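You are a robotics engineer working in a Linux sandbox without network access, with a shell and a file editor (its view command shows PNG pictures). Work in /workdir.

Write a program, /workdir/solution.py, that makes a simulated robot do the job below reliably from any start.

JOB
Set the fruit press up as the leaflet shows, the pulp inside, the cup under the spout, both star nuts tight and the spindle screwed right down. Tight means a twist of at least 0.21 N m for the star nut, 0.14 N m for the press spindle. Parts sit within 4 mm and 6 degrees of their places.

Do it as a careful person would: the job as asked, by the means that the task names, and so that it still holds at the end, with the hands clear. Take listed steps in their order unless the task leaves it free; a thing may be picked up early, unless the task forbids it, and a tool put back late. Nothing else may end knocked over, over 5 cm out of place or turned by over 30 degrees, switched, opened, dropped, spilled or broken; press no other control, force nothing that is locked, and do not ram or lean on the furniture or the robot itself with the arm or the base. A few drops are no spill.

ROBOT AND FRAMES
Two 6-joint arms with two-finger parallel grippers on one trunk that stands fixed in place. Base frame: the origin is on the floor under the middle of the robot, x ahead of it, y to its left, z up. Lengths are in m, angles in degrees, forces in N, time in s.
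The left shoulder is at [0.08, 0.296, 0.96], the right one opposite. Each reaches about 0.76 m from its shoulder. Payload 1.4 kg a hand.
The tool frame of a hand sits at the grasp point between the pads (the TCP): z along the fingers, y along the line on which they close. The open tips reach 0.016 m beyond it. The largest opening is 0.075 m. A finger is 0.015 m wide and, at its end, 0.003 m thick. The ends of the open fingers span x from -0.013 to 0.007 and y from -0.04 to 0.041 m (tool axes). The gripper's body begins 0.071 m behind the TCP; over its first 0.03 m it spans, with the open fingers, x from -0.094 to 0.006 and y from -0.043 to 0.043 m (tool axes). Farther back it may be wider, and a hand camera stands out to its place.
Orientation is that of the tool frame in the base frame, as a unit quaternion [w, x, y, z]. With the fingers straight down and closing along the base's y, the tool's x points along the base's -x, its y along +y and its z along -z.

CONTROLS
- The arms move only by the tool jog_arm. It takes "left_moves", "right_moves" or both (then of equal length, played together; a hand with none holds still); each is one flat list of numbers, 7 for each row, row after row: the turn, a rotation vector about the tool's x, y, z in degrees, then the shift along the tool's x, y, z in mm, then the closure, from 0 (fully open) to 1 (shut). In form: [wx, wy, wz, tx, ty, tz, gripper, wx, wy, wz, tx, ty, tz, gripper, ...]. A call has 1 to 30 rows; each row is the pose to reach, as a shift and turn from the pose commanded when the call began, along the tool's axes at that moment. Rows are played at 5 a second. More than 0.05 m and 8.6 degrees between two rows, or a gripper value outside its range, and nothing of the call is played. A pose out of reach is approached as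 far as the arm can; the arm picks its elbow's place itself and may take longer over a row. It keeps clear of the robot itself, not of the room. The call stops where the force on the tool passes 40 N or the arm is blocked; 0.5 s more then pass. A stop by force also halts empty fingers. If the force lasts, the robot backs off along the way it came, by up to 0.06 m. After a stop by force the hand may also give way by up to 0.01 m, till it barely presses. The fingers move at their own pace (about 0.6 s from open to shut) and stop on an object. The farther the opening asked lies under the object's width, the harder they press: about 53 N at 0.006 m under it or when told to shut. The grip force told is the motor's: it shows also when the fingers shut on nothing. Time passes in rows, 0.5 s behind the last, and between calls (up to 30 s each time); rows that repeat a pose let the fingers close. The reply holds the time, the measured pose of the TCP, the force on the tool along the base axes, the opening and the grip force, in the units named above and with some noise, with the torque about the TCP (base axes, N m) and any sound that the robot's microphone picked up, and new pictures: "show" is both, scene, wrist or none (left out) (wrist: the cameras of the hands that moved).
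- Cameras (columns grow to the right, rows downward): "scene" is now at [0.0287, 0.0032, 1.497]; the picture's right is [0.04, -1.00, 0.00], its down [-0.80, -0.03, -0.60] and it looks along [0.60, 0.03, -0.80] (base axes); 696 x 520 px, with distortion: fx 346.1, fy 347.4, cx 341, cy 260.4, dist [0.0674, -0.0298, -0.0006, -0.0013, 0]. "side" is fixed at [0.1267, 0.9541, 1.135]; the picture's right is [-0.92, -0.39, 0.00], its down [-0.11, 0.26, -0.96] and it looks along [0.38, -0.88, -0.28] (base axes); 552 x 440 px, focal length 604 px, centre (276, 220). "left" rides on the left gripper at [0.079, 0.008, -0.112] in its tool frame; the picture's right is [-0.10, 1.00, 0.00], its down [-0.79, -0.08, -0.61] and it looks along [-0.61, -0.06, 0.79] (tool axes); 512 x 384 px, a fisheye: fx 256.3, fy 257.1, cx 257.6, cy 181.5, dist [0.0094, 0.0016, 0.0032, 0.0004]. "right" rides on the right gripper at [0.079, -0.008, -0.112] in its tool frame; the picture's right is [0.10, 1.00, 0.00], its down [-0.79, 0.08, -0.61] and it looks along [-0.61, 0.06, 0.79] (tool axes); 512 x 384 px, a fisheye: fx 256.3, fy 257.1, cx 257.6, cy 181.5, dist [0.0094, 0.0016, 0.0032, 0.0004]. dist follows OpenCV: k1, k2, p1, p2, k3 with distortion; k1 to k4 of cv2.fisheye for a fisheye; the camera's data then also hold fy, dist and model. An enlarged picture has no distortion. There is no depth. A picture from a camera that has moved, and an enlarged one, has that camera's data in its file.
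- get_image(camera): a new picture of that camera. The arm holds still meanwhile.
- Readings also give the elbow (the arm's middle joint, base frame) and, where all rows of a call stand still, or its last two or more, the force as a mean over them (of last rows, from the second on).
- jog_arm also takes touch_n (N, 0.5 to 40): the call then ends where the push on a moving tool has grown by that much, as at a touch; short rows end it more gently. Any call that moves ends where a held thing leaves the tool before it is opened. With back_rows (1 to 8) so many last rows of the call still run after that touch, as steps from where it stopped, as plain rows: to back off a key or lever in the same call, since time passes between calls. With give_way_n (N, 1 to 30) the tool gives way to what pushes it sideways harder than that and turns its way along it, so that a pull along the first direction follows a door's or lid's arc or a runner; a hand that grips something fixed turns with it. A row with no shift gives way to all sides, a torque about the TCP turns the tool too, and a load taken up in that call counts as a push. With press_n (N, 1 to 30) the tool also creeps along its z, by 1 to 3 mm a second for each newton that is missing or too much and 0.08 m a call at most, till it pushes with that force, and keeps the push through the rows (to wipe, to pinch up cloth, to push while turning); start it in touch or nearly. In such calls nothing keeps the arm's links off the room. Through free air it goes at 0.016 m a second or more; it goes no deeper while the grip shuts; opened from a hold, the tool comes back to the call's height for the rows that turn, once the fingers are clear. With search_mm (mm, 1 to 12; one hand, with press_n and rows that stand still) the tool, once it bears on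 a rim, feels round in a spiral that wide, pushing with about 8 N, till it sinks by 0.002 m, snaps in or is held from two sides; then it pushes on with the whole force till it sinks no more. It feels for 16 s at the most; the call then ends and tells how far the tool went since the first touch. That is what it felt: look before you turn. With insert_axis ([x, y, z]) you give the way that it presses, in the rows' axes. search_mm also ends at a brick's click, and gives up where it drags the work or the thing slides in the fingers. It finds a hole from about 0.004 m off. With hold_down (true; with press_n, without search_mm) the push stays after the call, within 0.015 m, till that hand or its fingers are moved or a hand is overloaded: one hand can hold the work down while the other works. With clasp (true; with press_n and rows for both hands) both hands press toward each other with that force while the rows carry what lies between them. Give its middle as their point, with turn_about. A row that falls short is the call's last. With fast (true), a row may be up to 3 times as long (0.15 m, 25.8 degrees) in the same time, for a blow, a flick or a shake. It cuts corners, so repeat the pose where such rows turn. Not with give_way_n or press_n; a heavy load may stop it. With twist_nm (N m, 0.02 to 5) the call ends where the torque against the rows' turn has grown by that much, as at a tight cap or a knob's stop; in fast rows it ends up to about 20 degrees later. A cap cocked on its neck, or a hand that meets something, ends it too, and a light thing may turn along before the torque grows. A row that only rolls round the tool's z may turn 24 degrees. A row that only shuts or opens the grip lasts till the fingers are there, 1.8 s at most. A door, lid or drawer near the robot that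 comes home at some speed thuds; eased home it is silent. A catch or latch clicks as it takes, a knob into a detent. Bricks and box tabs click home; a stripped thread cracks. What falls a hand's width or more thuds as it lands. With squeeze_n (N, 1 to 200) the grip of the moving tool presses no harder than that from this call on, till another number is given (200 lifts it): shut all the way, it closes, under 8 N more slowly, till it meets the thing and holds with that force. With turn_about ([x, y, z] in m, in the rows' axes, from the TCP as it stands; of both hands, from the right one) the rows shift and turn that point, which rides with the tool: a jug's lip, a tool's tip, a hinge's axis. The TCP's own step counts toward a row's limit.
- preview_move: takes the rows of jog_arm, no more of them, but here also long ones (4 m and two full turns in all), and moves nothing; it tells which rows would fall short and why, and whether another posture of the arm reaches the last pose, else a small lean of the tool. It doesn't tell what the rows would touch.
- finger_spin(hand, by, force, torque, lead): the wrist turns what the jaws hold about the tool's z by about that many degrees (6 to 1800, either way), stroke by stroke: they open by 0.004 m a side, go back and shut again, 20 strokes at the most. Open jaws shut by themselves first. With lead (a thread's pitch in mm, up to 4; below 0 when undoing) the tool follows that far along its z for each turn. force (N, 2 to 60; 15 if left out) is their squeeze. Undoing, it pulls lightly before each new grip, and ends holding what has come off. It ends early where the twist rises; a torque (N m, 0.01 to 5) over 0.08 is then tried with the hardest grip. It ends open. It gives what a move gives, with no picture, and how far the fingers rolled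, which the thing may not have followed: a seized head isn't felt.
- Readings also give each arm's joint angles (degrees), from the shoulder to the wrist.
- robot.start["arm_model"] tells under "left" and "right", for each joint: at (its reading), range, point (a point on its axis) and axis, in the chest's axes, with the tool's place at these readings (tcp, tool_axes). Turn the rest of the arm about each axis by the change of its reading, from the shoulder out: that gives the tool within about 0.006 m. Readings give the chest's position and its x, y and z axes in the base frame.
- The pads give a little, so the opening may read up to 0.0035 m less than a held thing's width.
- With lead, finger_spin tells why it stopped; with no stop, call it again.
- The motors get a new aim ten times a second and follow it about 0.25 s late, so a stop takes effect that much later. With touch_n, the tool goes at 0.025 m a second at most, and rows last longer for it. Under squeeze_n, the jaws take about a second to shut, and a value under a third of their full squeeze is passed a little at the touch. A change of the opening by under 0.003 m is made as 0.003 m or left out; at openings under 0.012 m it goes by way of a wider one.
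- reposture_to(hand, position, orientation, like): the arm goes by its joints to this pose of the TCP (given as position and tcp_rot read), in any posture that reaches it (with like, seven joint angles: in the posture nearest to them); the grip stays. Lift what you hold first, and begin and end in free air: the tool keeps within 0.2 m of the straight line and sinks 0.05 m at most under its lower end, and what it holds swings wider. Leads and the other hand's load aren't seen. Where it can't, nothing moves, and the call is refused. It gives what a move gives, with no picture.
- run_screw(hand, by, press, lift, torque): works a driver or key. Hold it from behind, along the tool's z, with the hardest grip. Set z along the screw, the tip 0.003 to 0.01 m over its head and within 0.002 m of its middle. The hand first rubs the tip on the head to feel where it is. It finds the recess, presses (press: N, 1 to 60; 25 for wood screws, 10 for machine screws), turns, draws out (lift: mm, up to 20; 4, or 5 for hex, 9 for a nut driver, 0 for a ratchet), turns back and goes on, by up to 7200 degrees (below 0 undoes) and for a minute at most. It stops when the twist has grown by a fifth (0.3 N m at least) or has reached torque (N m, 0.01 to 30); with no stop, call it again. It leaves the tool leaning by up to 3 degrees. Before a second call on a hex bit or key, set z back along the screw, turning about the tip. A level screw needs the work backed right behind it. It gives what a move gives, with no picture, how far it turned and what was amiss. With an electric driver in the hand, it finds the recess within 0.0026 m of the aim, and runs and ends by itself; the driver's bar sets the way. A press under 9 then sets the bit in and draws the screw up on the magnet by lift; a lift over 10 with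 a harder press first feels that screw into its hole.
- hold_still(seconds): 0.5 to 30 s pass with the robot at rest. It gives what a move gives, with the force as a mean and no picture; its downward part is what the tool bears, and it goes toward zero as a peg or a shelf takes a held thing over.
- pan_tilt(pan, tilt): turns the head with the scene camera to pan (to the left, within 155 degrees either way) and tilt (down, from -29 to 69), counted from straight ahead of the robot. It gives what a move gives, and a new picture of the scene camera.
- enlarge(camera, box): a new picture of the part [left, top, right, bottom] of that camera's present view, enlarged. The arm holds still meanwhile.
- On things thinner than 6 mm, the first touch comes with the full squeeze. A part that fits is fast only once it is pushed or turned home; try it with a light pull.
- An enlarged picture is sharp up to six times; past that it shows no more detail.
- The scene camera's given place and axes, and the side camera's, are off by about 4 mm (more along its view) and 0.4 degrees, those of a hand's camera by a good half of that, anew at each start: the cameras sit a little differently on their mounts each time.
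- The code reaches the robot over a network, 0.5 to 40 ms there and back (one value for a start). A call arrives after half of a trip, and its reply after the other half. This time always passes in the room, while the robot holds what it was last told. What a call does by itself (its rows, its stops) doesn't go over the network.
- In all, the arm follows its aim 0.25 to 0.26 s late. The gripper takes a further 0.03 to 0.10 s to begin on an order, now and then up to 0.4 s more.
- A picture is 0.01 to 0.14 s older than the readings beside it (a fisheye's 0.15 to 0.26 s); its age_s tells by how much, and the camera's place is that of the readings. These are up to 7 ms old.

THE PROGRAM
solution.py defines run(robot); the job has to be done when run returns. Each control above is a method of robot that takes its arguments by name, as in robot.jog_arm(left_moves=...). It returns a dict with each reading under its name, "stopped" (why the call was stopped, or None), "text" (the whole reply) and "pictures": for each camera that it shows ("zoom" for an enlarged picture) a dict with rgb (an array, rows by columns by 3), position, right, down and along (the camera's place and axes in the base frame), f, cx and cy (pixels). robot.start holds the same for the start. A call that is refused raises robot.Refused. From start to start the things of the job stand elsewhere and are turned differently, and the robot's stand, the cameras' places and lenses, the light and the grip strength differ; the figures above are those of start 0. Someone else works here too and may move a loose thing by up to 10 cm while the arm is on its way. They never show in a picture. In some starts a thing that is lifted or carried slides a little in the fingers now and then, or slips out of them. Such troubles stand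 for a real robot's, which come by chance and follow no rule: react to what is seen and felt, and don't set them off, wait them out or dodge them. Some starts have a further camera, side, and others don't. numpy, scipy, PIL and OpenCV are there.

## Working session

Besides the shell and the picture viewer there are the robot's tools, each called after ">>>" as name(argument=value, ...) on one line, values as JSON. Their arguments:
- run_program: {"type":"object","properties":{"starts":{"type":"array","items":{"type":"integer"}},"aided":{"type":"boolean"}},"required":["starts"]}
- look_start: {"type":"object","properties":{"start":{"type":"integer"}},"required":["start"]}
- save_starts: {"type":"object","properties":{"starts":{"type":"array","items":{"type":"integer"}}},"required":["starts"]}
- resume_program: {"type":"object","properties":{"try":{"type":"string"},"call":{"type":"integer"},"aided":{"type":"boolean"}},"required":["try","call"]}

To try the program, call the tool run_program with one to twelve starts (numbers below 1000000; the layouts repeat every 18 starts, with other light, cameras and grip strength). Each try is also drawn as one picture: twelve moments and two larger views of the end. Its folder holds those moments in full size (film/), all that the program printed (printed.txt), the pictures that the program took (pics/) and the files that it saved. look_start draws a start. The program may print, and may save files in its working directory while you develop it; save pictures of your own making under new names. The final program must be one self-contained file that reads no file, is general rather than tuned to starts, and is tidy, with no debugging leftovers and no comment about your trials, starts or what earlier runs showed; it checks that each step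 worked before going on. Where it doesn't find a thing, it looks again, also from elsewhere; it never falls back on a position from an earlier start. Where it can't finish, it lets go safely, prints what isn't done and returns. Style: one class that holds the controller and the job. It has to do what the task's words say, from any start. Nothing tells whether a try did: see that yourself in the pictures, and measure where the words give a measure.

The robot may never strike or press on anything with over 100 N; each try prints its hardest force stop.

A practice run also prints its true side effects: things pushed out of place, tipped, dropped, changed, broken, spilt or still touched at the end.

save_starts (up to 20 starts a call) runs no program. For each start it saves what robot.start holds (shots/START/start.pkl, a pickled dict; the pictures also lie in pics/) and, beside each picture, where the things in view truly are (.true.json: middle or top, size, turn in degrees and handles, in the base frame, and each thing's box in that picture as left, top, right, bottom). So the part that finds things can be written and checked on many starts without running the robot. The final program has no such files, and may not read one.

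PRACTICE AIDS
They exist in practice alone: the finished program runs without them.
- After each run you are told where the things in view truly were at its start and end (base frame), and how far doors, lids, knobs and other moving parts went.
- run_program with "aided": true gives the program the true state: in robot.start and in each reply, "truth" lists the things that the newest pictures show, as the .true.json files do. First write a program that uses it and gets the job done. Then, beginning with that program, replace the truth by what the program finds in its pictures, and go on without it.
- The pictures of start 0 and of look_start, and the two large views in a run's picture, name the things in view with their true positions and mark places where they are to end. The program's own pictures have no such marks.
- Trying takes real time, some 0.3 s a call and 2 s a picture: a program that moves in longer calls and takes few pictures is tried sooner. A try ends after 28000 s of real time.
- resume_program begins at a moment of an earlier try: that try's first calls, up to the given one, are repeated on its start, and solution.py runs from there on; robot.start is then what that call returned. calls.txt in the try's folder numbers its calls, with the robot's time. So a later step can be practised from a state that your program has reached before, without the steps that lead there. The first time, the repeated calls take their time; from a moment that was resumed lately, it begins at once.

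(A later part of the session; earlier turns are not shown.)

```bash
cd /workdir && cat > tmp/ed.py <<'EOF'
def _p(path):
    if '/' in path: return path
    return '/workdir/src/'+path+('' if path.endswith('.py') else '.py')
def sub(path,a,b,count=1):
    path=_p(path)
    s=open(path).read(); assert a in s,(path,a); open(path,'w').write(s.replace(a,b,count))
def cut(path,a,b,new):
    path=_p(path)
    s=open(path).read(); i=s.index(a); k=s.index(b,i) if b else len(s); open(path,'w').write(s[:i]+new+s[k:])
EOF
diff -r src old/src_024 && echo same; cp press.py old/press_024.py; cd tmp && python3 e1.py && cd .. && cat src/c_parts.py src/d_pictures.py
```

```text
same


# ---------------------------------------------------------------- the parts (mm)

POST_Y, POST_SHOULDER, STUD_TOP = 86.4, 168.0, 197.0
RING_TOP, SLOT_RADIUS, WELL_FLOOR = 69.3, 50.7, 52.0
STAVE_WIDTH, STAVE_THICKNESS, STAVE_LENGTH = 24.0, 9.0, 90.0
RACK_POCKETS = [shift(x, y, 6) for y in (-26, 26) for x in (-72, -36, 0, 36, 72)]
RACK_TOP, BLOCK_TOP = 25.0, 48.0
SPINDLE_THREAD, SPINDLE_COLLAR, KNOB_BOTTOM, KNOB_TOP, KNOB_RADIUS = 41.7, 56.6, 68.5, 83.6, 26.2


def base_shape():
    foot = [(-74, -60), (-46, -104), (46, -104), (134, -34), (134, 34), (46, 104), (-46, 104), (-74, 60)]
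    edges = [slab(foot, 0, 4.6, RED, 6, 6), circle(72, 64.7, SHADE)[3:-2], circle(68, 64.7, LIGHT, (1, 0))[3:-2],
             circle(72, 47.3, LIGHT, (0, 1))[3:-2], outline(decagon(42.4), RING_TOP, LIGHT, -1, 2),
             outline(decagon(59.6), RING_TOP, LIGHT, 1, 2), outline(oblong(71.3, 74.3, -16, 16), 12.9, LIGHT, 1, 1)]
    edges += [outline(np.array(oblong(46, 55.5, -12.4, 12.4)) @ spun(2, 18 + 36 * k)[:2, :2].T, RING_TOP, LIGHT, -1, 2)
              for k in range(10)]
    solids = [prism(foot, 0, 4.6), tube(72, 47.3, WELL_FLOOR), tube(72, 47.3, 64.7, 68), tube(59.6, 47.3, RING_TOP, 44),
              prism(oblong(60, 90, -10, 10), 47.3, 63), tube(24, 0, 47.3)]
    barrels = []
    for s in (1, -1):
        at, rail = (0, s * POST_Y), oblong(84, 124, s * 29 - 2, s * 29 + 2)
        edges += [circle(7, POST_SHOULDER, ANY, at=at)[::2], circle(3.3, STUD_TOP, ANY, at=at)[::2], outline(rail, 12.9, LIGHT, 1, 1)]
        barrels += [(*at, 7, 120, 160, ANY), (*at, 4, 176, 192, ANY)]
        solids += [tube(7, 0, POST_SHOULDER, 0, at), tube(4, 0, STUD_TOP, 0, at), tube(11, 0, 20, 0, at), prism(rail, 0, 12.9)]
    rim = np.vstack([np.linspace(a, b, 5)[:-1] for a, b, _ in sides(foot, 3)])
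    return shape(edges, barrels, solids, [(RED, around(64, 62), rim * [0.92, 0.92, 1])], [rim * [1.09, 1.09, 1]], 360, 220)


def stave_shape():
    """The ends are chamfered. A face seen at a grazing angle mirrors its surroundings, so its near edge is the one that shows."""
    section = oblong(-STAVE_WIDTH / 2, STAVE_WIDTH / 2, -STAVE_THICKNESS / 2, STAVE_THICKNESS / 2)
    edges, walls = [], sides(section, 0)
    for (a, b, n), (_, _, m) in zip(walls, walls[1:] + walls[:1]):
        edges.append(line(b + 3 * UP, b + (STAVE_LENGTH - 3) * UP, -n - m, WOOD, (n - 0.1 * m, m - 0.1 * n), 5))
        ends, bevel, step = np.array([a, b]) - np.outer([-1.8, 1.8], unit(b - a)), unit(n - UP), norm(b - a) ** 0.5 / 4.5
        edges += [line(*(ends + 1.5 * UP), UP - n, WOOD, (n, bevel), step), line(*(ends - 1.5 * n), UP - n, WOOD, (bevel, -UP), step)]
        edges += [line(*(ends + STAVE_LENGTH * UP - 1.5 * d), -n - UP, ANY, step=norm(b - a) / 7) for d in (n, UP)]
    return shape(edges, [], [prism(section, 0.6, STAVE_LENGTH - 0.6)], [(WOOD, points([0, -8, 8], [0], [45, 8, 26, 64, 82]))],
                 [points([-19, 19], [0], [15, 45, 75]), points([0], [0], [-8, 98])], 180, 92, 0.45)


def rack_shape(filled):
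    """The rack with a stave in each of the pockets listed."""
    body, stave = oblong(-96.2, 96.2, -46, 46), SHAPES["stave"]["edges"][::2]
    edges, solids = [slab(body, 0, RACK_TOP, BROWN, 3, 5)], [prism(body, 0, RACK_TOP)]
    inside = [(BROWN, points([-90, 90], [0, -38, 38], [20]), points([-54, -18, 18, 54], [-40, 40], [20]))]
    for k in filled:
        x, y, z = RACK_POCKETS[k][:3, 3] / MM
        edges.append(stave[stave[:, 2] > 0.02] + np.r_[RACK_POCKETS[k][:3, 3], np.zeros(13)])
        solids.append(prism(oblong(x - 12, x + 12, y - 4.5, y + 4.5), z, z + STAVE_LENGTH - 0.6))
        inside.append((WOOD, points([x], [y], [55, 88])))
    return shape(edges, [], solids, inside, [points([-110, 110], [-30, 0, 30], [12]), points([-70, 0, 70], [-58, 58], [12])], 360, 150)


def spindle_shape():
    middle, neck = (KNOB_BOTTOM + KNOB_TOP) / 2, SPINDLE_COLLAR + 5.2
    star = around(1, 0, n=48)[:, :2] * (KNOB_RADIUS - 3.6 * np.cos(np.arange(48) * math.pi / 6) ** 2)[:, None]
    knob = [edge_rows([(a + b) / 2], unit(b - a), unit(-n - cap), DARK, (n, cap))
            for z, cap in ((KNOB_BOTTOM + 1.3, -UP), (KNOB_TOP - 1.3, UP)) for a, b, n in sides(star, z)]
    knob += [edge_rows([(a + b) / 2], unit(b - a), -n, ANY) for a, b, n in sides(star * 0.948, KNOB_TOP)[::2]]
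    return shape([*knob, circle(3.2, 0.3, ANY, cap=-1)[::2], circle(10, SPINDLE_COLLAR, ANY, cap=-1), circle(10, neck, ANY)],
                 [(0, 0, 5.15, 4, SPINDLE_THREAD, ANY), (0, 0, 9.6, neck + 1, KNOB_BOTTOM, DARK)],
                 [tube(5, 0.5, SPINDLE_COLLAR), tube(9.3, SPINDLE_COLLAR, KNOB_BOTTOM), tube(24.6, KNOB_BOTTOM + 1, KNOB_TOP - 1)],
                 [(DARK, points([0], [0], [middle]), around(19, KNOB_BOTTOM + 3), around(19, KNOB_TOP - 3))],
                 [points([0], [-34, 34], [middle]), points([0], [-26, 26], [KNOB_BOTTOM - 14, KNOB_TOP + 12])], 0, 88, 0.6, (0, 15, 30))


def beam_shape():
    bar = oblong(-102, 102, -15, 15)
    edges = [slab(bar, 0, 16, RED, 5), circle(12, 24, WOOD), circle(6.1, 24, WOOD, (1, 0))]
    edges += [circle(4.4, 16, LIGHT, (1, 0), (s * POST_Y, 0)) for s in (1, -1)]
    return shape(edges, [], [prism(bar, 0, 16), tube(12, 0, 24)],
                 [(RED, points([-30, 30, -60, 60, -96, 96], [-10, 10], [14])), (WOOD, around(9, 24, n=4))],
                 [points([-80, -30, 30, 80], [-26, 26], [8]), points([-113, 113], [-8, 8], [8])], 180, 106)


def block_shape():
    body = oblong(-28, 28, -28, 28)
    return shape([slab(body, 0, BLOCK_TOP, BROWN), circle(6.4, BLOCK_TOP, LIGHT, (1, 0))], [], [prism(body, 0, BLOCK_TOP)],
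                 [(BROWN, points([-22, 22], [-22, 22], [BLOCK_TOP - 3, 4]), around(14, BLOCK_TOP, n=4))], [around(48, 26)], 90, 68)


SHAPES = {
    "base": base_shape(), "stave": stave_shape(), "spindle": spindle_shape(), "beam": beam_shape(), "block": block_shape(),
    "strainer": shape([circle(40.9, 18, ANY), circle(37.8, 18, ANY), circle(41.4, 0, ANY, cap=-1), circle(32, 4, ANY)], [],
                      [tube(41.5, 0, 18, 37.5), tube(41.5, 0, 4)],
                      [(GREY, around(12, 4, n=6), around(26, 5), around(37, 12))], [around(53, 9)], 0, 46),
    "parcel": shape([circle(26.5, 53, ANY, cap=1), circle(25.5, 0, ANY, cap=-1)], [(0, 0, 29.3, 14, 44, ANY)], [tube(29.5, 0, 54)],
                    [(WOOD, points([0], [0], [54, 42]), around(23, 52), around(23, 4))], [around(50, 27)], 0, 62, 3.0),
    "hoop": shape([circle(62.5, 16, ANY), circle(47, 16, ANY), circle(62.5, 0, GREY, cap=-1), circle(47, 12.5, ANY)], [],
                  [tube(62.5, 0, 16, 58.5), tube(62.5, 12.5, 16, 47)],
                  [(GREY, around(52, 16, n=18), around(59, 16, n=18))], [around(25, 8), around(74, 8)], 0, 66),
    "plate": shape([circle(44.5, 13, WOOD, cap=1), circle(44.5, 0, WOOD, cap=-1), circle(12.8, 34, ANY), circle(8.7, 34, ANY),
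                    circle(12.8, 13, DARK, cap=-1)], [(0, 0, 12.8, 15, 32, DARK)], [tube(44.5, 0, 13), tube(12.8, 0, 34)],
                   [(WOOD, around(39, 12, n=16)), (DARK, around(6, 30, n=6))], [around(55, 6)], 0, 48),
    "cup": shape([circle(26, 38.6, ANY, cap=1), circle(23, 38.9, ANY), circle(25.7, 0.5, ANY, cap=-1), circle(23, 3, ANY)],
                 [(0, 0, 26, 4, 35, ANY)], [tube(26, 0, 39.4, 23), tube(26, 0, 3)],
                 [(GREY, points([0], [0], [40]), around(9, 40, n=6), around(18, 40))], [around(44, 20)], 0, 48),
    "nut": shape([circle(14.4, 15.4, ANY), circle(14.4, 15.4, DARK, cap=1), circle(12.3, 15.4, ANY), circle(14.3, 5.4, DARK, cap=-1),
                  circle(9.7, 0, DARK, cap=-1)], [(0, 0, 14.4, 6.5, 14.5, DARK)], [tube(14.4, 5.4, 15.4), tube(9.7, 0, 15.4)],
                 [(DARK, points([0], [0], [10]), around(11.5, 10, n=12))], [around(24, 9), around(31, 9)], 0, 23, 0.35),
}
SHAPES["rack"] = rack_shape([])

# The least score, of 2 at best, at which a search believes in a thing; small dark or grey things have lookalikes.
BELIEF = {"cup": 1.55, "nut": 1.5, "stave": 1.35}


def kind_of(name):
    return name.rstrip("0123456789")


def on_side(height, length):
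    return shift(z=height) @ spun(0, 90) @ shift(z=-length / 2)


# How things lie on the table: as they are laid out, and as they may after a fall. The spindle rests on its tip and its knob.
SPINDLE_SLOPE = math.degrees(math.atan2(KNOB_RADIUS - 4.9, KNOB_BOTTOM - 1.5))
RESTS = {"spindle": [spun(1, SPINDLE_SLOPE - 90) @ shift(KNOB_RADIUS, 0, -KNOB_BOTTOM - 1)],
         "stave": [np.eye(4), on_side(STAVE_THICKNESS / 2, STAVE_LENGTH)],
         "parcel": [np.eye(4), on_side(29.3, 54)], "cup": [np.eye(4), on_side(26, 39.4)]}
END_OVER_END = shift(z=STAVE_LENGTH) @ spun(0, 180)


# ---------------------------------------------------------------- how the parts are held and where they go

PAD = np.array([-2.0, 0.0, 10.0])


def grips(point, yaws, tilts, width, opening, cost=0.0, roll=0.0, wobble=(0.8, 2.5, 0.8)):
    """Ways to hold a thing with the pads' ends at a point of it.

    Each has the tool's frame in the thing's, the jaws' widths, and by how many degrees the thing may turn about the tool's axes.
    """
    return [{"pose": shift(*point) @ spun(0, roll) @ hand_frame((0, 0, 0), yaw, tilt) @ shift(*-PAD), "width": width,
             "opening": opening, "cost": cost + (tilt / 100) ** 2, "wobble": wobble} for yaw in yaws for tilt in tilts]


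def wall_grips(radius, z, width, opening, cost=0.0, flare=0.0):
    return [g for s in (1, -1) for g in grips((0, s * radius, z), [0], TILTS, width, opening, cost, -s * flare, (2.5, 2.5, 0.8))]


def stave_grips(z, yaw, width, opening, cost=0.0):
    return grips((0, 0, z), [yaw], TILTS, width, opening, cost, wobble=(0.6, 1.2, 0.8))


TILTS = range(-24, 73, 6)
GRIPS = {
    "strainer": wall_grips(38.3, 16.5, 7.5, 18, flare=10),
    "parcel": grips((0, 0, 34), [0], TILTS, 59, 75),
    "stave": stave_grips(72, 0, 9, 20) + stave_grips(79, 0, 9, 17, 0.3) + stave_grips(76, 90, 24, 30, 0.4) + stave_grips(86, 90, 24, 30, 0.8),
    "hoop": wall_grips(54.7, 13, 15.5, 32),
    "plate": grips((0, 0, 24), [0], TILTS, 25.5, 40),
    "beam": (grips((0, 0, 10.5), [0], TILTS, 30, 46) + [g for x in (25, -25) for g in grips((x, 0, 10.5), [0], TILTS, 30, 46, 0.3)]
             + grips((0, 0, 26), [60, 90, 120], TILTS, 24, 38, 1.5)),
    "nut": grips((0, 0, 12.5), [0], TILTS, 29, 45),
    "spindle": (grips((0, 0, 75), [0], range(-24, 127, 6), 53, 68)
                + [dict(g, pose=g["pose"] @ spun(2, a), cost=1.2) for g in grips((-16, 0, 76), [0], [90], 15, 30) for a in (90, -90)]
                + grips((0, 0, 62), [0], range(30, 151, 12), 19.5, 34, 2.0)),
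    "cup": grips((0, 0, 28), [0], TILTS, 52, 66) + wall_grips(24.5, 33, 3, 15, 0.5),
}
FALLEN_GRIPS = {"stave": grips((0, -4.5, 74), [90], range(42, 109, 6), 24, 38) + grips((0, 4.5, 74), [90], range(-72, -41, 6), 24, 38),
                "parcel": grips((0, 0, 34), [0], range(-72, 109, 6), 59, 75),
                "cup": grips((0, 0, 26), [0], range(-72, 109, 6), 52, 66)}
SQUEEZE = {"parcel": 6, "cup": 15, "strainer": 25}
WEIGHT = {"beam": 1.5, "parcel": 1.2, "spindle": 0.8, "hoop": 0.8}


def seat(pose, entry, play, approaches, drops=(0,), slide=0.0):
    """A part's place on the base.

    entry is the height over it where the part meets its guide, and play the room that it has there. It comes by one
    of the approaches, each a list of shifts from its place, and may be let go at one of the heights drops. With slide
    it goes down so far out along x, and is then pushed in.
    """
    return {"pose": pose, "entry": entry, "play": play, "approaches": approaches, "drops": drops, "slide": slide}


def from_above(height):
    return [[(0, 0, height)]]


SLOT_FLOOR, PULP_FLOOR, BUSH_TOP = WELL_FLOOR, WELL_FLOOR + 3, POST_SHOULDER + 24
SLOTS = [seat(spun(2, 36 * k - 72) @ shift(0, SLOT_RADIUS, SLOT_FLOOR), RING_TOP - SLOT_FLOOR, 0.6, [[(0, 28, 36), (0, 0, 27)], [(0, 0, 100)]], (0, 6, 11))
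         for k in range(10)]
STUDS = [seat(shift(0, s * POST_Y, STUD_TOP - 6), 6, 0.7, from_above(25)) for s in (1, -1)]
SEATS = {
    "strainer": seat(shift(z=WELL_FLOOR), RING_TOP - WELL_FLOOR, 0.6, from_above(35), (10, 12.5)),
    "parcel": seat(shift(z=PULP_FLOOR), 15, 1.2, from_above(35)),
    "hoop": seat(shift(z=SLOT_FLOOR + STAVE_LENGTH - 12.5), 12.5, 0.7, from_above(30), (0, 4, 7)),
    "plate": seat(shift(z=PULP_FLOOR + 54), SLOT_FLOOR + STAVE_LENGTH + 3.5 - PULP_FLOOR - 54, 0.7, from_above(54), (0, 6)),
    "beam": seat(shift(z=POST_SHOULDER) @ spun(2, 90), STUD_TOP - POST_SHOULDER, 0.5, from_above(44), (0, 8)),
    "spindle": seat(shift(z=BUSH_TOP - SPINDLE_THREAD), SPINDLE_THREAD, 0.7, from_above(62), (0, 10)),
    "cup": seat(shift(100.5, 0, 4.6), 8.3, 1.0, [[(42, 0, 30)]], slide=27),
}
# The height at which a screwed part is right down, its pitch, and the twist that it is given (N m).
THREADS = {"nut": (POST_SHOULDER + 16, 1.25, 0.35), "spindle": (BUSH_TOP - SPINDLE_COLLAR, 2.0, 0.29)}


# ---------------------------------------------------------------- pictures
# A picture is the robot's dict with one more entry: "frame", the camera's calibrated place.

GRID = 0.004
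INDEPENDENT_EDGES = 30


def camera_frame(pic):
    R = np.array([pic["right"], pic["down"], pic["along"]], float).T
    return frame(pic["position"], Rotation.from_matrix(R).as_matrix())


def pixels(pic, P):
    C = apply(inv(pic["frame"]), P)
    z = np.maximum(C[..., 2], 1e-3)
    x, y = C[..., 0] / z, C[..., 1] / z
    k = pic.get("dist")
    if k is not None and pic.get("model") == "fisheye":
        r = np.hypot(x, y) + 1e-9
        t = np.arctan(r)
        s = t * (1 + k[0] * t ** 2 + k[1] * t ** 4 + k[2] * t ** 6 + k[3] * t ** 8) / r
        x, y = x * s, y * s
    elif k is not None:
        q = np.minimum(x * x + y * y, 2.5)
        s = 1 + k[0] * q + k[1] * q * q + k[4] * q ** 3
        x, y = x * s + 2 * k[2] * x * y + k[3] * (q + 2 * x * x), y * s + k[2] * (q + 2 * y * y) + 2 * k[3] * x * y
    return np.stack([pic["cx"] + pic["f"] * x, pic["cy"] + pic.get("fy", pic["f"]) * y], -1)


def in_picture(pic, U, margin=3):
    h, w = pic["rgb"].shape[:2]
    return (U[..., 0] > margin) & (U[..., 0] < w - margin) & (U[..., 1] > margin) & (U[..., 1] < h - margin)


def sample(image, U):
    U = U.astype(np.float32) - 0.5
    return cv2.remap(image, U[..., 0], U[..., 1], cv2.INTER_LINEAR, borderMode=cv2.BORDER_REPLICATE)


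def smoothed(pic, sigma):
    if ("smooth", sigma) not in pic:
        pic["smooth", sigma] = cv2.GaussianBlur(pic["rgb"].astype(np.float32), (0, 0), sigma)
    return pic["smooth", sigma]


def colours(pic):
    """Each pixel's colour class, judged against the bare table around it (which is LIGHT)."""
    if "colours" not in pic:
        rgb = smoothed(pic, 0.7) + 4
        small = cv2.resize(rgb, None, fx=0.125, fy=0.125, interpolation=cv2.INTER_AREA)
        level = small.min(2)
        size = int(np.clip(0.018 * pic["f"] / (pic["frame"][2, 3] - 0.6), 11, 61)) | 1
        closed = cv2.morphologyEx(level, cv2.MORPH_CLOSE, np.ones((size, size), np.uint8))
        bare = (level > 0.6 * small.max(2)) & (level > 0.9 * closed) & (level > 0.4 * np.percentile(level, 90))
        weight = bare.astype(np.float32)[..., None] + 1e-6
        sums = [cv2.GaussianBlur(a, (0, 0), size / 5) + 1e-3 * a.mean((0, 1)) for a in (small * weight, weight.repeat(3, 2))]
        r, g, b = cv2.split(rgb / cv2.resize(sums[0] / sums[1], rgb.shape[1::-1]))
        warm = r > 1.3 * b
        pic["colours"] = np.select([r > 1.9 * g, warm & (g > 1.32 * b), warm, np.maximum(r, b) < 0.47, (r < 0.86) | (b > 1.1 * r)],
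                                   [RED, WOOD, BROWN, DARK, GREY], LIGHT).astype(np.uint8)
    return pic["colours"]


def colours_at(pic, P):
    """The colour classes at the points P; ANY outside the picture."""
    U = pixels(pic, P)
    seen = in_picture(pic, U, 1)
    U = np.where(seen[..., None], U, 0).astype(int)
    return np.where(seen, colours(pic)[U[..., 1], U[..., 0]], ANY)


def colour_match(pic, model, T, offsets=np.zeros((1, 3)), blockers=()):
    """How well the model's colours fit the picture at T, for each of the offsets: 1 at best. A hidden point counts half."""
    def likeness(colour, P, unseen):
        seen = unblocked(apply(T, P), pic["frame"][:3, 3], blockers)
        return np.where(seen, LIKENESS[colour, colours_at(pic, apply(T, P) + offsets[:, None])], unseen)

    hits = np.hstack([likeness(colour, P, 0.5) for colour, P in model["inside"]])
    return hits.mean(1) - 0.5 * likeness(model["inside"][0][0], model["outside"], 0.0).mean(1)


def candidates(pic, model, rest, ground, others):
    """The frames where the model's colours fit best, for a thing that lies as rest does on one of the points ground.

    Colours tell little of the heading of a thing on its side, so it gets a candidate for each heading.
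    """
    colour, anchor = model["inside"][0][0], apply(rest, model["inside"][0][1][0])
    ground = ground[LIKENESS[colour, colours_at(pic, ground + anchor[2] * UP)] > 0.45]
    ground = ground[unblocked(ground + anchor[2] * UP, pic["frame"][:3, 3], others)]
    period = model["period"] if lean(rest) < 1 else 360
    found, best = [], []
    for yaw in np.arange(0, period, 6 if model["radius"] > 0.1 else 10) if period else [0]:
        T = spun(2, yaw) @ frame(-anchor * [1, 1, 0]) @ rest
        score = colour_match(pic, model, T, ground)
        found += [(score[i], frame(ground[i]) @ T) for i in np.argsort(-score)[:12 if period else 400] if score[i] > 0.4]
    count, apart, turned = (5, 0.012, 0.3) if lean(rest) < 1 else (24, 0.04, 0.1)
    for score, T in sorted(found, key=lambda f: -f[0]):
        if len(best) < count and all(norm((T - B)[:3] @ np.r_[model["inside"][0][1][0], 1]) > apart or norm(rotvec(inv(B) @ T)) > turned for B in best):
            best.append(T)
    return best


def unblocked(P, eye, blockers):
    """Which of the points P are hidden from eye by none of the blockers (solids, frame, skin)."""
    keep = np.ones(len(P), bool)
    for solids, B, skin in blockers:
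        keep[keep] = ~hidden(solids, apply(inv(B), P[keep]), apply(inv(B), eye), skin)
    return keep


def facing_edges(pic, model, T):
    """The edges of the model at T that would show if nothing else were there."""
    eye = apply(inv(T), pic["frame"][:3, 3])
    E = edges_from(model, eye)
    view = unit(eye - E[:, :3])
    E = E[((view * E[:, 10:13]).sum(1) * (view * E[:, 13:16]).sum(1) <= 0) & (np.abs((view * E[:, 3:6]).sum(1)) < 0.97)]
    return E[~hidden(model["solids"], E[:, :3] + 2 * MM * (E[:, 10:13] + E[:, 13:16]), eye)]


def in_view(pic, E, T, blockers):
    E = E[in_picture(pic, pixels(pic, apply(T, E[:, :3])))]
    return E[unblocked(apply(T, E[:, :3]), pic["frame"][:3, 3], blockers)]


def edge_geometry(pic, E, T):
    """Pixels, picture normals, and how far each edge moves along its normal for a nudge of T."""
    P = apply(T, E[:, :3])
    U = pixels(pic, P)
    G = np.stack([(pixels(pic, P + 1e-5 * e) - U) * 1e5 for e in np.eye(3)], -1)
    t = unit(np.einsum("nij,nj->ni", G, E[:, 3:6] @ T[:3, :3].T))
    n = np.c_[-t[:, 1], t[:, 0]]
    n *= np.where(np.einsum("ni,nij,nj->n", n, G, E[:, 6:9] @ T[:3, :3].T) < 0, -1.0, 1.0)[:, None]
    G = np.einsum("ni,nij->nj", n, G)
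    return U, n, np.c_[G, np.cross(P - T[:3, 3], G)]


def contrast(E, inner, outer):
    """How strongly each pair of colours (edge, place, colour) on the two sides speaks for its edge.

    Wood may be lit or in shade, so any step also counts for it as far as it leads to a yellower colour. The edges
    within the red press count for its own tints alone.
    """
    tint, step, level = E[:, 9].astype(int)[:, None], inner - outer, (inner + outer) / 2
    yellowing = (level[..., 2] * step[..., 1] - level[..., 1] * step[..., 2]) / (level[..., 1] + level[..., 2] + 30) ** 2
    step = step / (level.max(2, keepdims=True) + 40)
    size, toward = 0.58 * np.linalg.norm(step, axis=2), (step * TINTS[tint]).sum(2)
    red = [(c[..., 0] > 1.5 * c[..., 1] + 8) & (c[..., 2] > 0.8 * c[..., 1]) for c in (inner, outer)]
    foreign = red[0] & np.isin(tint, (ANY, WOOD, DARK, GREY)) & (red[1] | (tint != ANY))
    return np.select([foreign, np.isin(tint, (ANY, SHADE)), tint == WOOD], [0, size, np.maximum(toward, np.minimum(size, 10 * yellowing))], toward)


def likely_frames(pic, model, prior, covariance, blockers, random, count):
    """Of many frames drawn around prior, those at which the model's edges meet the most contrast."""
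    E = in_view(pic, facing_edges(pic, model, prior), prior, blockers)
    if len(E) < 12:
        return []
    E = E[::1 + len(E) // 160]
    n, P = edge_geometry(pic, E, prior)[1], apply(prior, E[:, :3])
    X = random.multivariate_normal(np.zeros(6), 1.5 * covariance, 900)
    moves = X[:, :3] + np.cross(X[:, 3:], (P - prior[:3, 3])[:, None])
    U = pixels(pic, P[:, None] + moves)
    width = float(np.clip(round(0.12 * np.einsum("ni,nsi->ns", n, U).std(1).mean()), 1, 6))
    a, b = (sample(smoothed(pic, 0.7 * width), U + s * width * n[:, None]) for s in (1, -1))
    score = np.sqrt(contrast(E, a, b).clip(0, 0.15)).mean(0)
    best = []
    for i in np.argsort(-score)[:100]:
        if len(best) < count and all(np.abs(U[:, i] - U[:, k]).mean() > 1.5 * width for k in best):
            best.append(i)
    return [nudged(prior, X[i]) for i in best]


def find_edges(pic, E, U, n, reach):
    """Offset of the likeliest edge within reach pixels along each normal, and its strength (0 where there is none)."""
    stride = 1.0 if reach < 9 else 2.0 if reach < 24 else 3.0
    s = np.arange(-math.ceil(reach / stride) - 2, math.ceil(reach / stride) + 3) * stride
    image, t = smoothed(pic, 0.7 * stride), np.c_[-n[:, 1], n[:, 0]]
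    V = sum(sample(image, (U + t * w * stride)[:, None] + n[:, None] * s[None, :, None]) for w in (-1.5, 0, 1.5)) / 3
    g = contrast(E, V[:, 2:], V[:, :-2])
    a, b, c, s = g[:, :-2], g[:, 1:-1], g[:, 2:], s[2:-2]
    merit = np.where((b >= a) & (b > c) & (b > 0.025), np.sqrt(b.clip(0, 0.35)) * np.exp(-0.8 * (s / reach) ** 2), 0)
    i, k = np.arange(len(E)), merit.argmax(1)
    a, b, c, found = a[i, k], b[i, k], c[i, k], merit[i, k] > 0
    return np.where(found, s[k] + stride * 0.5 * (a - c) / np.minimum(a - 2 * b + c, -1e-9), 0), np.where(found, b, 0)


def fit_edges(pic, model, prior, covariance, blockers=(), start=None, reach=0.008):
    """Fits the model's edges to the picture, from start and searching reach metres wide at first.

    Gives the frame, the share of the edges in view that were met there, the merit (the share of all edges, with
    those out of view counted half), and the information that the edges hold on the frame's nudge.
    """
    T = prior if start is None else start
    scale = pic["f"] / norm(T[:3, 3] - pic["frame"][:3, 3])
    finest = max(2.0, model["rough"] * scale)
    stiffness = np.linalg.inv(covariance)
    for step, width in enumerate([*np.geomspace(max(min(reach * scale, 45), finest), finest, 7), finest]):
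        if step % 2 == 0:
            facing = facing_edges(pic, model, T)
            E = in_view(pic, facing, T, blockers)
        if len(E) < 12:
            return {"frame": prior, "share": 0.0, "merit": 0.0, "information": np.zeros((6, 6))}
        U, n, J = edge_geometry(pic, E, T)
        d, strength = find_edges(pic, E, U, n, width)
        x, pull = np.zeros(6), stiffness @ gap_to(prior, T)
        for _ in range(4):
            w = np.sqrt(strength.clip(0, 0.2) / 0.2) / (1 + ((d - J @ x) / (0.3 * width)) ** 2) / (0.5 * width) ** 2
            w *= min(1.0, INDEPENDENT_EDGES / len(E)) * (width / finest) ** 2
            H = J.T @ (J * w[:, None])
            x = np.linalg.solve(H + stiffness, J.T @ (w * d) - pull)
        T = nudged(T, x)
    share = float(np.mean((np.abs(d - J @ x) < 0.6 * finest) & (strength > 0)))
    return {"frame": T, "share": share, "merit": 0.5 + (share - 0.5) * len(E) / len(facing), "information": H}


def quality(fit):
    return (fit["share"] + 2 * fit["merit"]) / 3 if fit["share"] > 0.5 else fit["share"]


def best_fit(pic, model, prior, covariance, blockers, random):
    """Fits the model from prior and, unless that meets nearly all its edges, from other likely frames."""
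    width = math.sqrt(np.trace(covariance[:3, :3]))
    fits = [fit_edges(pic, model, prior, covariance, blockers, reach=min(0.015, 0.001 + width))]
    for start in likely_frames(pic, model, prior, covariance, blockers, random, 5) if fits[0]["share"] < 0.88 else ():
        fits.append(fit_edges(pic, model, prior, covariance, blockers, start, 0.001 + 0.25 * width))
    gaps = np.array([gap_to(prior, fit["frame"]) for fit in fits])
    return fits[np.argmax([quality(fit) for fit in fits] - 0.0035 * (gaps * np.linalg.solve(covariance, gaps.T).T).sum(1))]


def patches_on(pic, height, classes, least):
    """A level grid of points, and the outlines (in grid steps) of the patches of these colours at least so wide on it."""
    X, Y = np.meshgrid(np.arange(0.16, 1.1, GRID), np.arange(-0.9, 0.9, GRID), indexing="ij")
    P = np.stack([X, Y, np.full(X.shape, height)], -1)
    size = round(least / GRID)
    mask = cv2.morphologyEx(np.isin(colours_at(pic, P), classes).astype(np.uint8), cv2.MORPH_OPEN, np.ones((size, size), np.uint8))
    return P, cv2.findContours(mask, cv2.RETR_EXTERNAL, cv2.CHAIN_APPROX_SIMPLE)[0]


def table_top(pic, height):
    """A grid of points on the table: within the common outline of the large bare patches in the picture."""
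    P, patches = patches_on(pic, height, [LIGHT], 0.036)
    large = [c for c in patches if cv2.contourArea(c) * GRID ** 2 > 0.06]
    inside = np.ones(P.shape[:2], np.uint8)
    if large:
        inside = cv2.fillConvexPoly(0 * inside, cv2.convexHull(np.vstack(large)), 1)
    return P[inside > 0]


def leaflet_shape(pic, base, blockers):
    """The standing leaflet as an obstacle: the room over the reddish drawings that show beyond the base."""
    P, patches = patches_on(pic, base[2, 3], [RED, BROWN], 0.008)
    spots = [P[c[:, 0, 1], c[:, 0, 0]] for c in patches if cv2.contourArea(c) * GRID ** 2 < 0.01]
    spots = [s for s in spots if s[:, 0].min() > base[0, 3] + 0.15 and np.abs(s[:, 1] - base[1, 3]).max() < 0.4
             and unblocked(s.mean(0)[None], pic["frame"][:3, 3], blockers)[0]]
    if len(spots) < 3:
        return shape(radius=2000)
    grown = (np.vstack(spots)[:, None] + around(0.04, 0))[..., :2].reshape(-1, 2) / MM
    corners = cv2.boxPoints(cv2.minAreaRect(grown.astype(np.float32)))
    return shape(solids=[prism(sorted(corners, key=lambda c: heading(c - corners.mean(0))), 0, 300)], radius=2000)


def find_thing(pic, model, rests, ground, others, blockers):
    """Searches the picture for a thing that lies in one of the ways rests; gives (score, frame) for each likely place."""
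    found = []
    for rest in rests:
        for guess in candidates(pic, model, rest, ground, others):
            lever = guess[:3, 3] - apply(guess, model["inside"][0][1][0])
            covariance = doubt((6, 6, 0.5), (0.3, 0.3, 6), lever=lever * [1, 1, 0]) + doubt(0, (0, 0, 12 * (len(model["phases"]) > 1)), guess)
            fit = fit_edges(pic, model, guess, covariance, blockers, reach=0.006)
            found.append((quality(fit) + colour_match(pic, model, fit["frame"], blockers=blockers)[0], fit["frame"]))
    return found
```

```bash
cd /workdir && cat src/f_core.py
```

```text
# ---------------------------------------------------------------- the controller and the job

# What is calibrated. For each arm: its joints' zero errors, their backlash, its camera's mount, its own stand, and
# what error is left in the present posture. Then the scene camera's mount and the place of the base.
ZERO, LASH, MOUNT, STAND, DRIFT = ({h: np.arange(6) + 6 * k + 30 * i for i, h in enumerate(HANDS)} for k in range(5))
MOUNT["scene"], BASE = np.arange(60, 66), np.arange(66, 72)
DRIFT_SPREAD = spread(0.35, 0.05)
PARK = {h: np.radians([60 * SIDE[h], -15, 110, 80, 0, 0]) for h in HANDS}
PLATFORM = prism(oblong(-400, 160, -440, 440), 0, 850)
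NO_GAP = 0.03
HOVER = 44.0
EASY = 5.0
TRIES = 8
HEAD_VIEWS = ((0, 56), (20, 50), (-20, 50))
LOOSE = ("rack", "beam", "plate", "hoop", "strainer", "parcel", "block", "cup", "spindle", "nut0", "nut1")


class FruitPress:
    """A step that cannot be done raises RuntimeError."""

    def __init__(self, robot):
        self.robot = robot
        self.random = np.random.default_rng(0)
        chest = np.array(robot.start["chest position"])
        self.shoulder = {h: chest + [0.06, 0.3 * SIDE[h], 0] for h in HANDS}
        arm = np.r_[np.radians([1.5, 1.2, 1.2, 2.5, 2.5, 2.5, 0.12, 0.08, 0.06, 0.06, 0.08, 0.1]), spread(2, 0.3),
                    spread((5, 5, 3), (0.5, 0.6, 0.1)), DRIFT_SPREAD]
        self.cal = np.zeros(72)
        self.cal_doubt = np.diag(np.r_[arm, arm, spread((4, 4, 6), 0.4), spread((50, 50, 6), (0.03, 0.03, 10))] ** 2)
        self.calibrated = set()
        self.read, self.q = {}, {}
        self.lash_side = {h: np.zeros(6) for h in HANDS}
        self.note(robot.start)
        self.aim = dict(self.q)
        self.lag = {h: np.stack([np.radians([0, -0.25, -0.15, 0, 0, 0]), JOINT_FRICTION], 1) for h in HANDS}
        self.lag_doubt = {h: np.tile(np.diag(np.radians([0.2, 0.25]) ** 2), (6, 1, 1)) for h in HANDS}
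        self.opening = {h: FULL_OPENING for h in HANDS}
        self.lens = {c: dict(robot.start["pictures"][c]) for c in (*HANDS, "scene")}
        self.camera_place = {h: apply(inv(self.read[h]), self.lens[h]["position"]) for h in HANDS}
        for c in self.lens:
            self.locate_camera(c, self.lens[c])
        self.place = {}
        self.shapes = dict(SHAPES)
        self.table = 0.74
        self.ground = None
        self.held = None
        self.seated = {}
        self.racked = {}
        self.traces = {}
        self.last_drop = None
        self.adrift = set()

    # ------------------------------------------------------------ readings and calibration

    def note(self, reply):
        self.last, self.fresh = reply, True
        for h in HANDS:
            self.read[h] = frame(reply[h + "_position"], Rotation.from_quat(np.roll(reply[h + "_tcp_rot"], -1)).as_matrix())
            self.follow(h, joints_for(self.shoulder[h], self.read[h]))
        return reply

    def follow(self, h, q):
        """Notes that the motors have gone on to q: backlash is taken up and the error left over fades."""
        step, self.q[h] = q - self.q.get(h, q), q
        self.lash_side[h] = np.clip(self.lash_side[h] + step / math.radians(0.15), -1, 1)
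        keep = math.exp(-max(0.0, math.degrees(norm(step)) - 0.3) / 25)
        self.cal[DRIFT[h]] *= keep
        self.cal_doubt[DRIFT[h]] *= keep
        self.cal_doubt[:, DRIFT[h]] *= keep
        self.cal_doubt[DRIFT[h], DRIFT[h]] += (1 - keep ** 2) * DRIFT_SPREAD ** 2

    def joints(self, h):
        """Where the joints truly are."""
        return self.q[h] + self.cal[ZERO[h]] - self.cal[LASH[h]] * self.lash_side[h]

    def stand(self, h, cal=None):
        """Takes frames from where the arm's model has them to where they are."""
        return nudged(frame(self.shoulder[h]), (self.cal if cal is None else cal)[STAND[h]]) @ frame(-self.shoulder[h])

    def tools_at(self, h, Q):
        return self.stand(h) @ chain(self.shoulder[h], Q)[0]

    def tool(self, h):
        return nudged(self.tools_at(h, self.joints(h)), self.cal[DRIFT[h]])

    def joints_at(self, h, T):
        return joints_for(self.shoulder[h], inv(self.stand(h)) @ np.asarray(T))

    def room_in_joints(self, h, Q):
        return np.minimum(joint_room(Q - self.cal[ZERO[h]]), np.degrees(Q[..., 2] - JOINT_LOW[2]) / 3)

    def gap(self, h):
        return self.last[h + "_finger_gap"] / MM

    def locate_camera(self, camera, pic):
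        """Notes what is needed to place a picture's camera under any calibration."""
        pic["camera"], pic["given"] = camera, camera_frame(pic)
        if camera in HANDS:
            pic["given"] = frame(self.camera_place[camera], self.read[camera][:3, :3].T @ pic["given"][:3, :3])
            pic["q"], pic["lash_side"] = self.q[camera], self.lash_side[camera]
        pic["frame"] = self.camera_at(pic, self.cal)
        return pic

    def camera_at(self, pic, cal):
        h = pic["camera"]
        if h == "scene":
            A = np.kron(np.eye(2), self.lens[h]["given"][:3, :3])
            return nudged(pic["given"], A @ cal[MOUNT[h]])
        T = self.stand(h, cal) @ chain(self.shoulder[h], pic["q"] + cal[ZERO[h]] - cal[LASH[h]] * pic["lash_side"])[0]
        return nudged(T, cal[DRIFT[h]]) @ nudged(pic["given"], cal[MOUNT[h]])

    def apparent_base(self, pic, cal):
        """Where the base would seem to be in the picture if cal were the truth, and how that changes with cal."""
        def seems(x):
            return pic["frame"] @ inv(self.camera_at(pic, x)) @ nudged(self.place["base"], x[BASE])

        h, T, J = pic["camera"], seems(cal), np.zeros((6, len(cal)))
        for i in np.r_[MOUNT[h], BASE, (*ZERO[h], *LASH[h], *STAND[h], *DRIFT[h]) if h in HANDS else ()].astype(int):
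            J[:, i] = gap_to(T, seems(cal + 1e-5 * (np.arange(len(cal)) == i))) * 1e5
        return T, J

    def sight_base(self, pic, least=0.42):
        """Measures the base in the picture and improves the calibration by it. Tells whether it was seen."""
        expected, J = self.apparent_base(pic, self.cal)
        S = J @ self.cal_doubt @ J.T
        width = float(np.sqrt(np.trace(S[:3, :3])))
        model, blockers = self.model_of("base"), self.blockers(pic, *self.parts_of("base"))
        for _ in range(1 if width < 0.003 else 4):
            seen, share, H = best_fit(pic, model, expected, 2 * S + doubt(0.7, 0.15), blockers, self.random)
            if share > least:
                break
        if share < least:
            return False
        noise = np.linalg.inv(H + np.linalg.inv(doubt(30, 10))) + doubt((0.2, 0.2, 0.5), 0.1, pic["frame"])
        cal = self.cal
        for _ in range(3 if width > 0.003 else 1):
            expected, J = self.apparent_base(pic, cal) if cal is not self.cal else (expected, J)
            K = self.cal_doubt @ J.T @ np.linalg.inv(J @ self.cal_doubt @ J.T + noise)
            cal = self.cal + K @ (gap_to(expected, seen) + J @ (cal - self.cal))
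        self.cal_doubt = self.cal_doubt - K @ J @ self.cal_doubt
        self.cal_doubt = (self.cal_doubt + self.cal_doubt.T) / 2
        self.put_base(nudged(self.place["base"], cal[BASE]))
        self.cal, self.cal[BASE] = cal, 0
        pic["frame"] = self.camera_at(pic, self.cal)
        return True

    def loosen_base(self, mm=0.2, deg=0.1):
        """Allows for the base having been pushed by about so much."""
        self.cal_doubt[BASE, BASE] += spread((mm, mm, 0), (0, 0, deg)) ** 2

    def put_base(self, T):
        """Notes the base's place, with all that sits on it; the table's height goes by it."""
        for name in self.place:
            self.place[name] = frame((T[2, 3] - self.table) * UP) @ self.place[name]
        self.place["base"], self.table = T, T[2, 3]
        self.place.update({name: T @ seat for name, seat in self.seated.items()})

    # ------------------------------------------------------------ moving

    def friction(self, h, q):
        """How far each joint trails its aim; the shoulder's friction grows with the reach."""
        reach = UPPER_ARM * math.sin(q[1]) + FOREARM * math.sin(q[1] + q[2] - FOREARM_KINK)
        return self.lag[h][:, 1] + np.radians([0, 1.7 * (reach - 0.36), 0, 0, 0, 0])

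    def sag(self, h, q, force, point):
        """How much farther the joints must be aimed to exert this force at a point (in the tool's frame)."""
        J = jacobian(self.shoulder[h], q, apply(chain(self.shoulder[h], q)[0], point))
        return J[:3].T @ force / JOINT_STIFFNESS

    def play(self, h, path, rest=0, press=0.0, free=True, **options):
        """Takes the arm along a path of joint angles, aiming beyond it by what friction and load hold it back.

        rest rows are added at the end, press newtons push downward there, and free tells that nothing is touched.
        """
        q, way, side, aims = self.joints(h), np.zeros(6), self.lash_side[h], []
        for k, goal in enumerate(path):
            way = np.clip(way + (goal - q) / math.radians(0.08), -1, 1)
            side = np.clip(side + (goal - q) / math.radians(0.15), -1, 1)
            q = goal
            lift = (self.held["weight"] if self.held and self.held["hand"] == h else 0.0) - press * (k + 1) / len(path)
            point = self.held["grip"][:3, 3] if self.held else np.zeros(3)
            aims.append(goal - self.cal[ZERO[h]] + self.cal[LASH[h]] * side + self.lag[h][:, 0] + self.friction(h, goal) * way
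                        + (self.sag(h, goal, lift * UP, point) if lift else 0))
        done = self.send(h, aims + aims[-1:] * rest, path, **options)
        if done and free and rest >= 2:
            self.learn_lag(h, way, path[-1] - self.joints(h))
        return done

    def send(self, h, aims, path=(), **options):
        """Plays the aims as rows, with more rows where a step is too long. Tells whether it got to their end."""
        rows = [(self.aim[h], chain(self.shoulder[h], self.aim[h])[0])]
        for aim in np.clip(aims, JOINT_LOW - 0.02, JOINT_HIGH + 0.02):
            start, step = rows[-1][0], gap_to(rows[-1][1], chain(self.shoulder[h], aim)[0])
            n = max(1, math.ceil(max(norm(step[:3]) / 0.047, math.degrees(norm(step[3:])) / 8.2) / (2 if options.get("fast") else 1)))
            rows += [(q, chain(self.shoulder[h], q)[0]) for q in np.linspace(start, aim, n + 1)[1:]]
        for q in path[2:-3]:
            self.follow(h, q - self.cal[ZERO[h]])
        for first in range(1, len(rows), 30):
            chunk, origin = rows[first:first + 30], inv(rows[first - 1][1])
            moves = [np.r_[np.degrees(rotvec(origin @ T)), (origin @ T)[:3, 3] / MM, 1 - self.opening[h] / FULL_OPENING] for _, T in chunk]
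            reply = self.robot.jog_arm(**{h + "_moves": np.ravel(moves).tolist()}, **options)
            self.aim[h] = chunk[-1][0]
            stopped = bool(reply["stopped"]) or "as far as the arm can" in reply["text"]
            if stopped or first + 30 >= len(rows):
                self.note(reply)
            if stopped:
                self.aim[h] = self.q[h]
                self.fix_aim(h)
            if self.carried(h) and self.gap(h) < max(0.4 * self.held["gap"], self.held["gap"] - 12):
                name, self.last_drop, self.held = self.held["name"], self.held_frame()[:3, 3], None
                raise RuntimeError(f"the {name} slipped out of the fingers")
            if stopped:
                return False
        return True

    def fix_aim(self, h):
        """A stop leaves the motors aiming at an unknown pose; this gives them the one noted as their aim."""
        T = chain(self.shoulder[h], self.aim[h])[0]
        try:
            self.note(self.robot.reposture_to(hand=h, position=T[:3, 3].tolist(), like=self.last[h + "_joint angles"],
                                              orientation=np.roll(Rotation.from_matrix(T[:3, :3]).as_quat(), 1).tolist()))
            self.adrift.discard(h)
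        except self.robot.Refused:
            self.adrift.add(h)

    def learn_lag(self, h, way, miss):
        """Improves each moved joint's bias and friction by how far it fell short."""
        for j in np.flatnonzero((np.abs(way) > 0.99) & (np.abs(miss) < math.radians(2.5))):
            P, row = self.lag_doubt[h][j] + np.diag(np.radians([0.07, 0.04]) ** 2), np.array([1, way[j]])
            K = P @ row / (row @ P @ row + JOINT_SCATTER[j] ** 2)
            self.lag[h][j] += K * miss[j]
            self.lag_doubt[h][j] = P - np.outer(K, row @ P)

    def line_to(self, h, T, step=12.0):
        """Joint angles along the straight way of the tool to T, about step millimetres apart and easing off at the end."""
        start, drift = self.tools_at(h, self.joints(h)), self.cal[DRIFT[h]]
        way = gap_to(start, nudged(T, -drift))
        n = max(2, math.ceil(1.3 * max(norm(way[:3]) / MM / step, math.degrees(norm(way[3:])) / 6)))
        return self.joints_at(h, [nudged(start, way * math.sin(math.pi / 2 * k / n)) for k in range(1, n + 1)])

    def glide(self, h, T, step=12.0, rest=3, **options):
        path = self.line_to(h, T, step)
        if self.room_in_joints(h, path).min() < min(0.0, self.room_in_joints(h, self.joints(h))) - 1:
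            raise RuntimeError("a straight move is out of reach")
        return self.play(h, path, rest, **options)

    def settle(self, h, goal, tolerance, point=np.eye(4), tries=5):
        """Brings a frame that rides with the tool to goal, moving only those joints that are worth their scatter."""
        for _ in range(tries):
            q, now = self.joints(h), self.tool(h) @ point
            error = gap_to(now, goal) / tolerance
            if norm(error[:2]) < 1 and np.abs(error).max() < 1:
                return True
            J, choices = jacobian(self.shoulder[h], q, apply(inv(self.stand(h)), now[:3, 3])) / tolerance[:, None], []
            for moved in map(np.array, itertools.product((0, 1), repeat=6)):
                A = J * moved
                step = np.linalg.solve(A.T @ A + 50 * np.eye(6), A.T @ error)
                step *= np.abs(step) > math.radians(0.08)
                choices.append((np.sum((error - J @ step) ** 2) + np.sum((J * JOINT_SCATTER * (step != 0)) ** 2), step))
            step = min(choices, key=lambda c: c[0])[1]
            if not step.any():
                break
            self.play(h, [q + step / 2, q + step], 3)
        return np.abs(gap_to(self.tool(h) @ point, goal) / tolerance).max() < 2

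    def set_opening(self, h, opening, **options):
        self.opening[h] = opening
        self.send(h, [self.aim[h]] * 2, **options)

    # ------------------------------------------------------------ keeping clear

    def shape_of(self, name):
        return self.shapes[kind_of(name)]

    def surroundings(self, h):
        """The robot's own stand and its other, parked arm, as solids."""
        y = -SIDE[h]
        return [PLATFORM, prism(oblong(-200, 90, -110, 110), 0, 1600), tube(75, 850, 1050, at=(60, 300 * SIDE[h])),
                tube(110, 850, 1330, at=(80, 340 * y)), tube(90, 985, 1330, at=(150, 465 * y))]

    def clearance(self, h, Q, opening, skip=(), carried=None, fine=False):
        """For each posture in Q the least distance of hand, wrist and carried part (name, grip) from anything else.

        With fine, as for a slow and measured move, the fingertips' distance counts up to threefold.
        """
        spheres = hand_spheres(SIDE[h], round(opening))
        own = len(spheres)
        if carried:
            edges = self.shape_of(carried[0])["edges"][::3, :3]
            spheres = np.vstack([spheres, np.c_[apply(carried[1], edges), np.zeros(len(edges))]])
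            skip = (*skip, carried[0])
        centres, radii = arm_spheres(self.shoulder[h], np.atleast_2d(Q), spheres)
        P = apply(self.stand(h), centres.reshape(-1, 3))
        d = np.minimum(P[:, 2] - self.table, np.minimum(P[:, 1] - self.ground[:, 1].min(), 0.1))
        near = (P[:, 0] < 0.32) & (np.tile(np.arange(len(radii)), len(centres)) < len(radii) - 2)
        d[near] = np.minimum(d[near], distance(self.surroundings(h), P[near]))
        low = np.flatnonzero(P[:, 2] < self.table + 0.36)
        for name, T in self.place.items():
            if name not in skip:
                model = self.shape_of(name)
                near = low[((P[low] - T[:3, 3]) ** 2).sum(1) < (model["radius"] + 0.06) ** 2]
                d[near] = np.minimum(d[near], distance(model["solids"], apply(inv(T), P[near])))
        d = d.reshape(len(centres), -1) - radii
        d[:, :own] *= np.interp(spheres[:own, 2], [-0.04, 0], [1, 3]) if fine else 1
        return np.minimum(np.delete(d, np.s_[own:len(spheres)], 1).min(1), d[:, own:len(spheres)].min(1, initial=NO_GAP))

    def carried(self, h):
        return (self.held["name"], self.held["grip"]) if self.held and self.held["hand"] == h else None

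    def joint_path(self, h, stops):
        """Joint angles through the stops, in rows as long as they may be, gentle at both ends."""
        fine = np.vstack([np.linspace(a, b, 20, endpoint=False) for a, b in zip(stops, stops[1:])] + [stops[-1]])
        T = chain(self.shoulder[h], fine)[0]
        turn = np.linalg.norm(np.diff(T[:, :3, :3], axis=0), axis=(1, 2)) / math.sqrt(2)
        along = np.r_[0, np.cumsum(np.maximum(np.linalg.norm(np.diff(T[:, :3, 3], axis=0), axis=1) / 0.04, turn / math.radians(7)) + 1e-9)]
        speed = np.minimum(1.0, np.minimum(np.arange(1, math.ceil(along[-1]) + 4), np.arange(math.ceil(along[-1]) + 3, 0, -1)) / 3.5)
        at = np.cumsum(speed) / speed.sum() * along[-1]
        return np.stack([np.interp(at, along, fine[:, j]) for j in range(6)], 1)

    def route(self, h, goal):
        """A clear path from the present posture to goal: direct, over lifted postures, or over the best of these varied."""
        start, carried, opening = self.joints(h), self.carried(h), max(self.gap(h), self.opening[h])
        ends, ends_at = self.clearance(h, [start, goal], opening, carried=carried), self.tools_at(h, [start, goal])[:, :3, 3]

        def lifted(t, mm):
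            return self.joints_at(h, raised(self.tools_at(h, start + t * (goal - start)), mm))

        options = [np.zeros((0, 6))] + [[lifted(t, mm) for t in at] for mm in (25, 55, 95, 150) for at in ([0.5], [0, 1], [0, 0.5, 1])]
        best = (np.inf,)
        for k in range(len(options) + 250):
            vias = options[k] if k < len(options) else best[2] + self.random.normal(0, 0.1, best[2].shape) * (self.random.random(best[2].shape) < 0.4)
            vias = np.clip(vias, JOINT_LOW + 0.1, JOINT_HIGH - 0.1)
            path = self.joint_path(h, [start, *vias, goal])
            fine = np.vstack([path, (path[1:] + path[:-1]) / 2])
            away = np.linalg.norm(self.tools_at(h, fine)[:, :3, 3] - ends_at[:, None], axis=2)
            need = np.minimum(0.02 if h in self.calibrated else 0.029, (ends[:, None] - 0.002 + 0.15 * away).min(0))
            short = (need - self.clearance(h, fine, opening, carried=carried)).clip(0)
            if short.max() < (1 if k < len(options) else 2.5) * MM:
                return path
            if len(vias) > 1 and short.sum() < best[0]:
                best = (short.sum(), short.max(), vias, path)
        if best[1] > 8 * MM:
            raise RuntimeError("there is no clear way for the arm")
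        return best[3]

    def go(self, h, goal, rest=4):
        """Takes the arm to the posture goal, after parking the other one."""
        if goal is not PARK[h]:
            self.park(HANDS[h == "left"])
        for _ in range(3):
            if h in self.adrift:
                self.fix_aim(h)
            if self.play(h, self.route(h, goal), rest):
                return
        raise RuntimeError("the arm is blocked")

    def parked(self, h):
        return np.abs(self.joints(h) - PARK[h]).max() < math.radians(10)

    def park(self, *hands):
        for h in hands:
            if not self.parked(h):
                self.go(h, PARK[h], 0)
```

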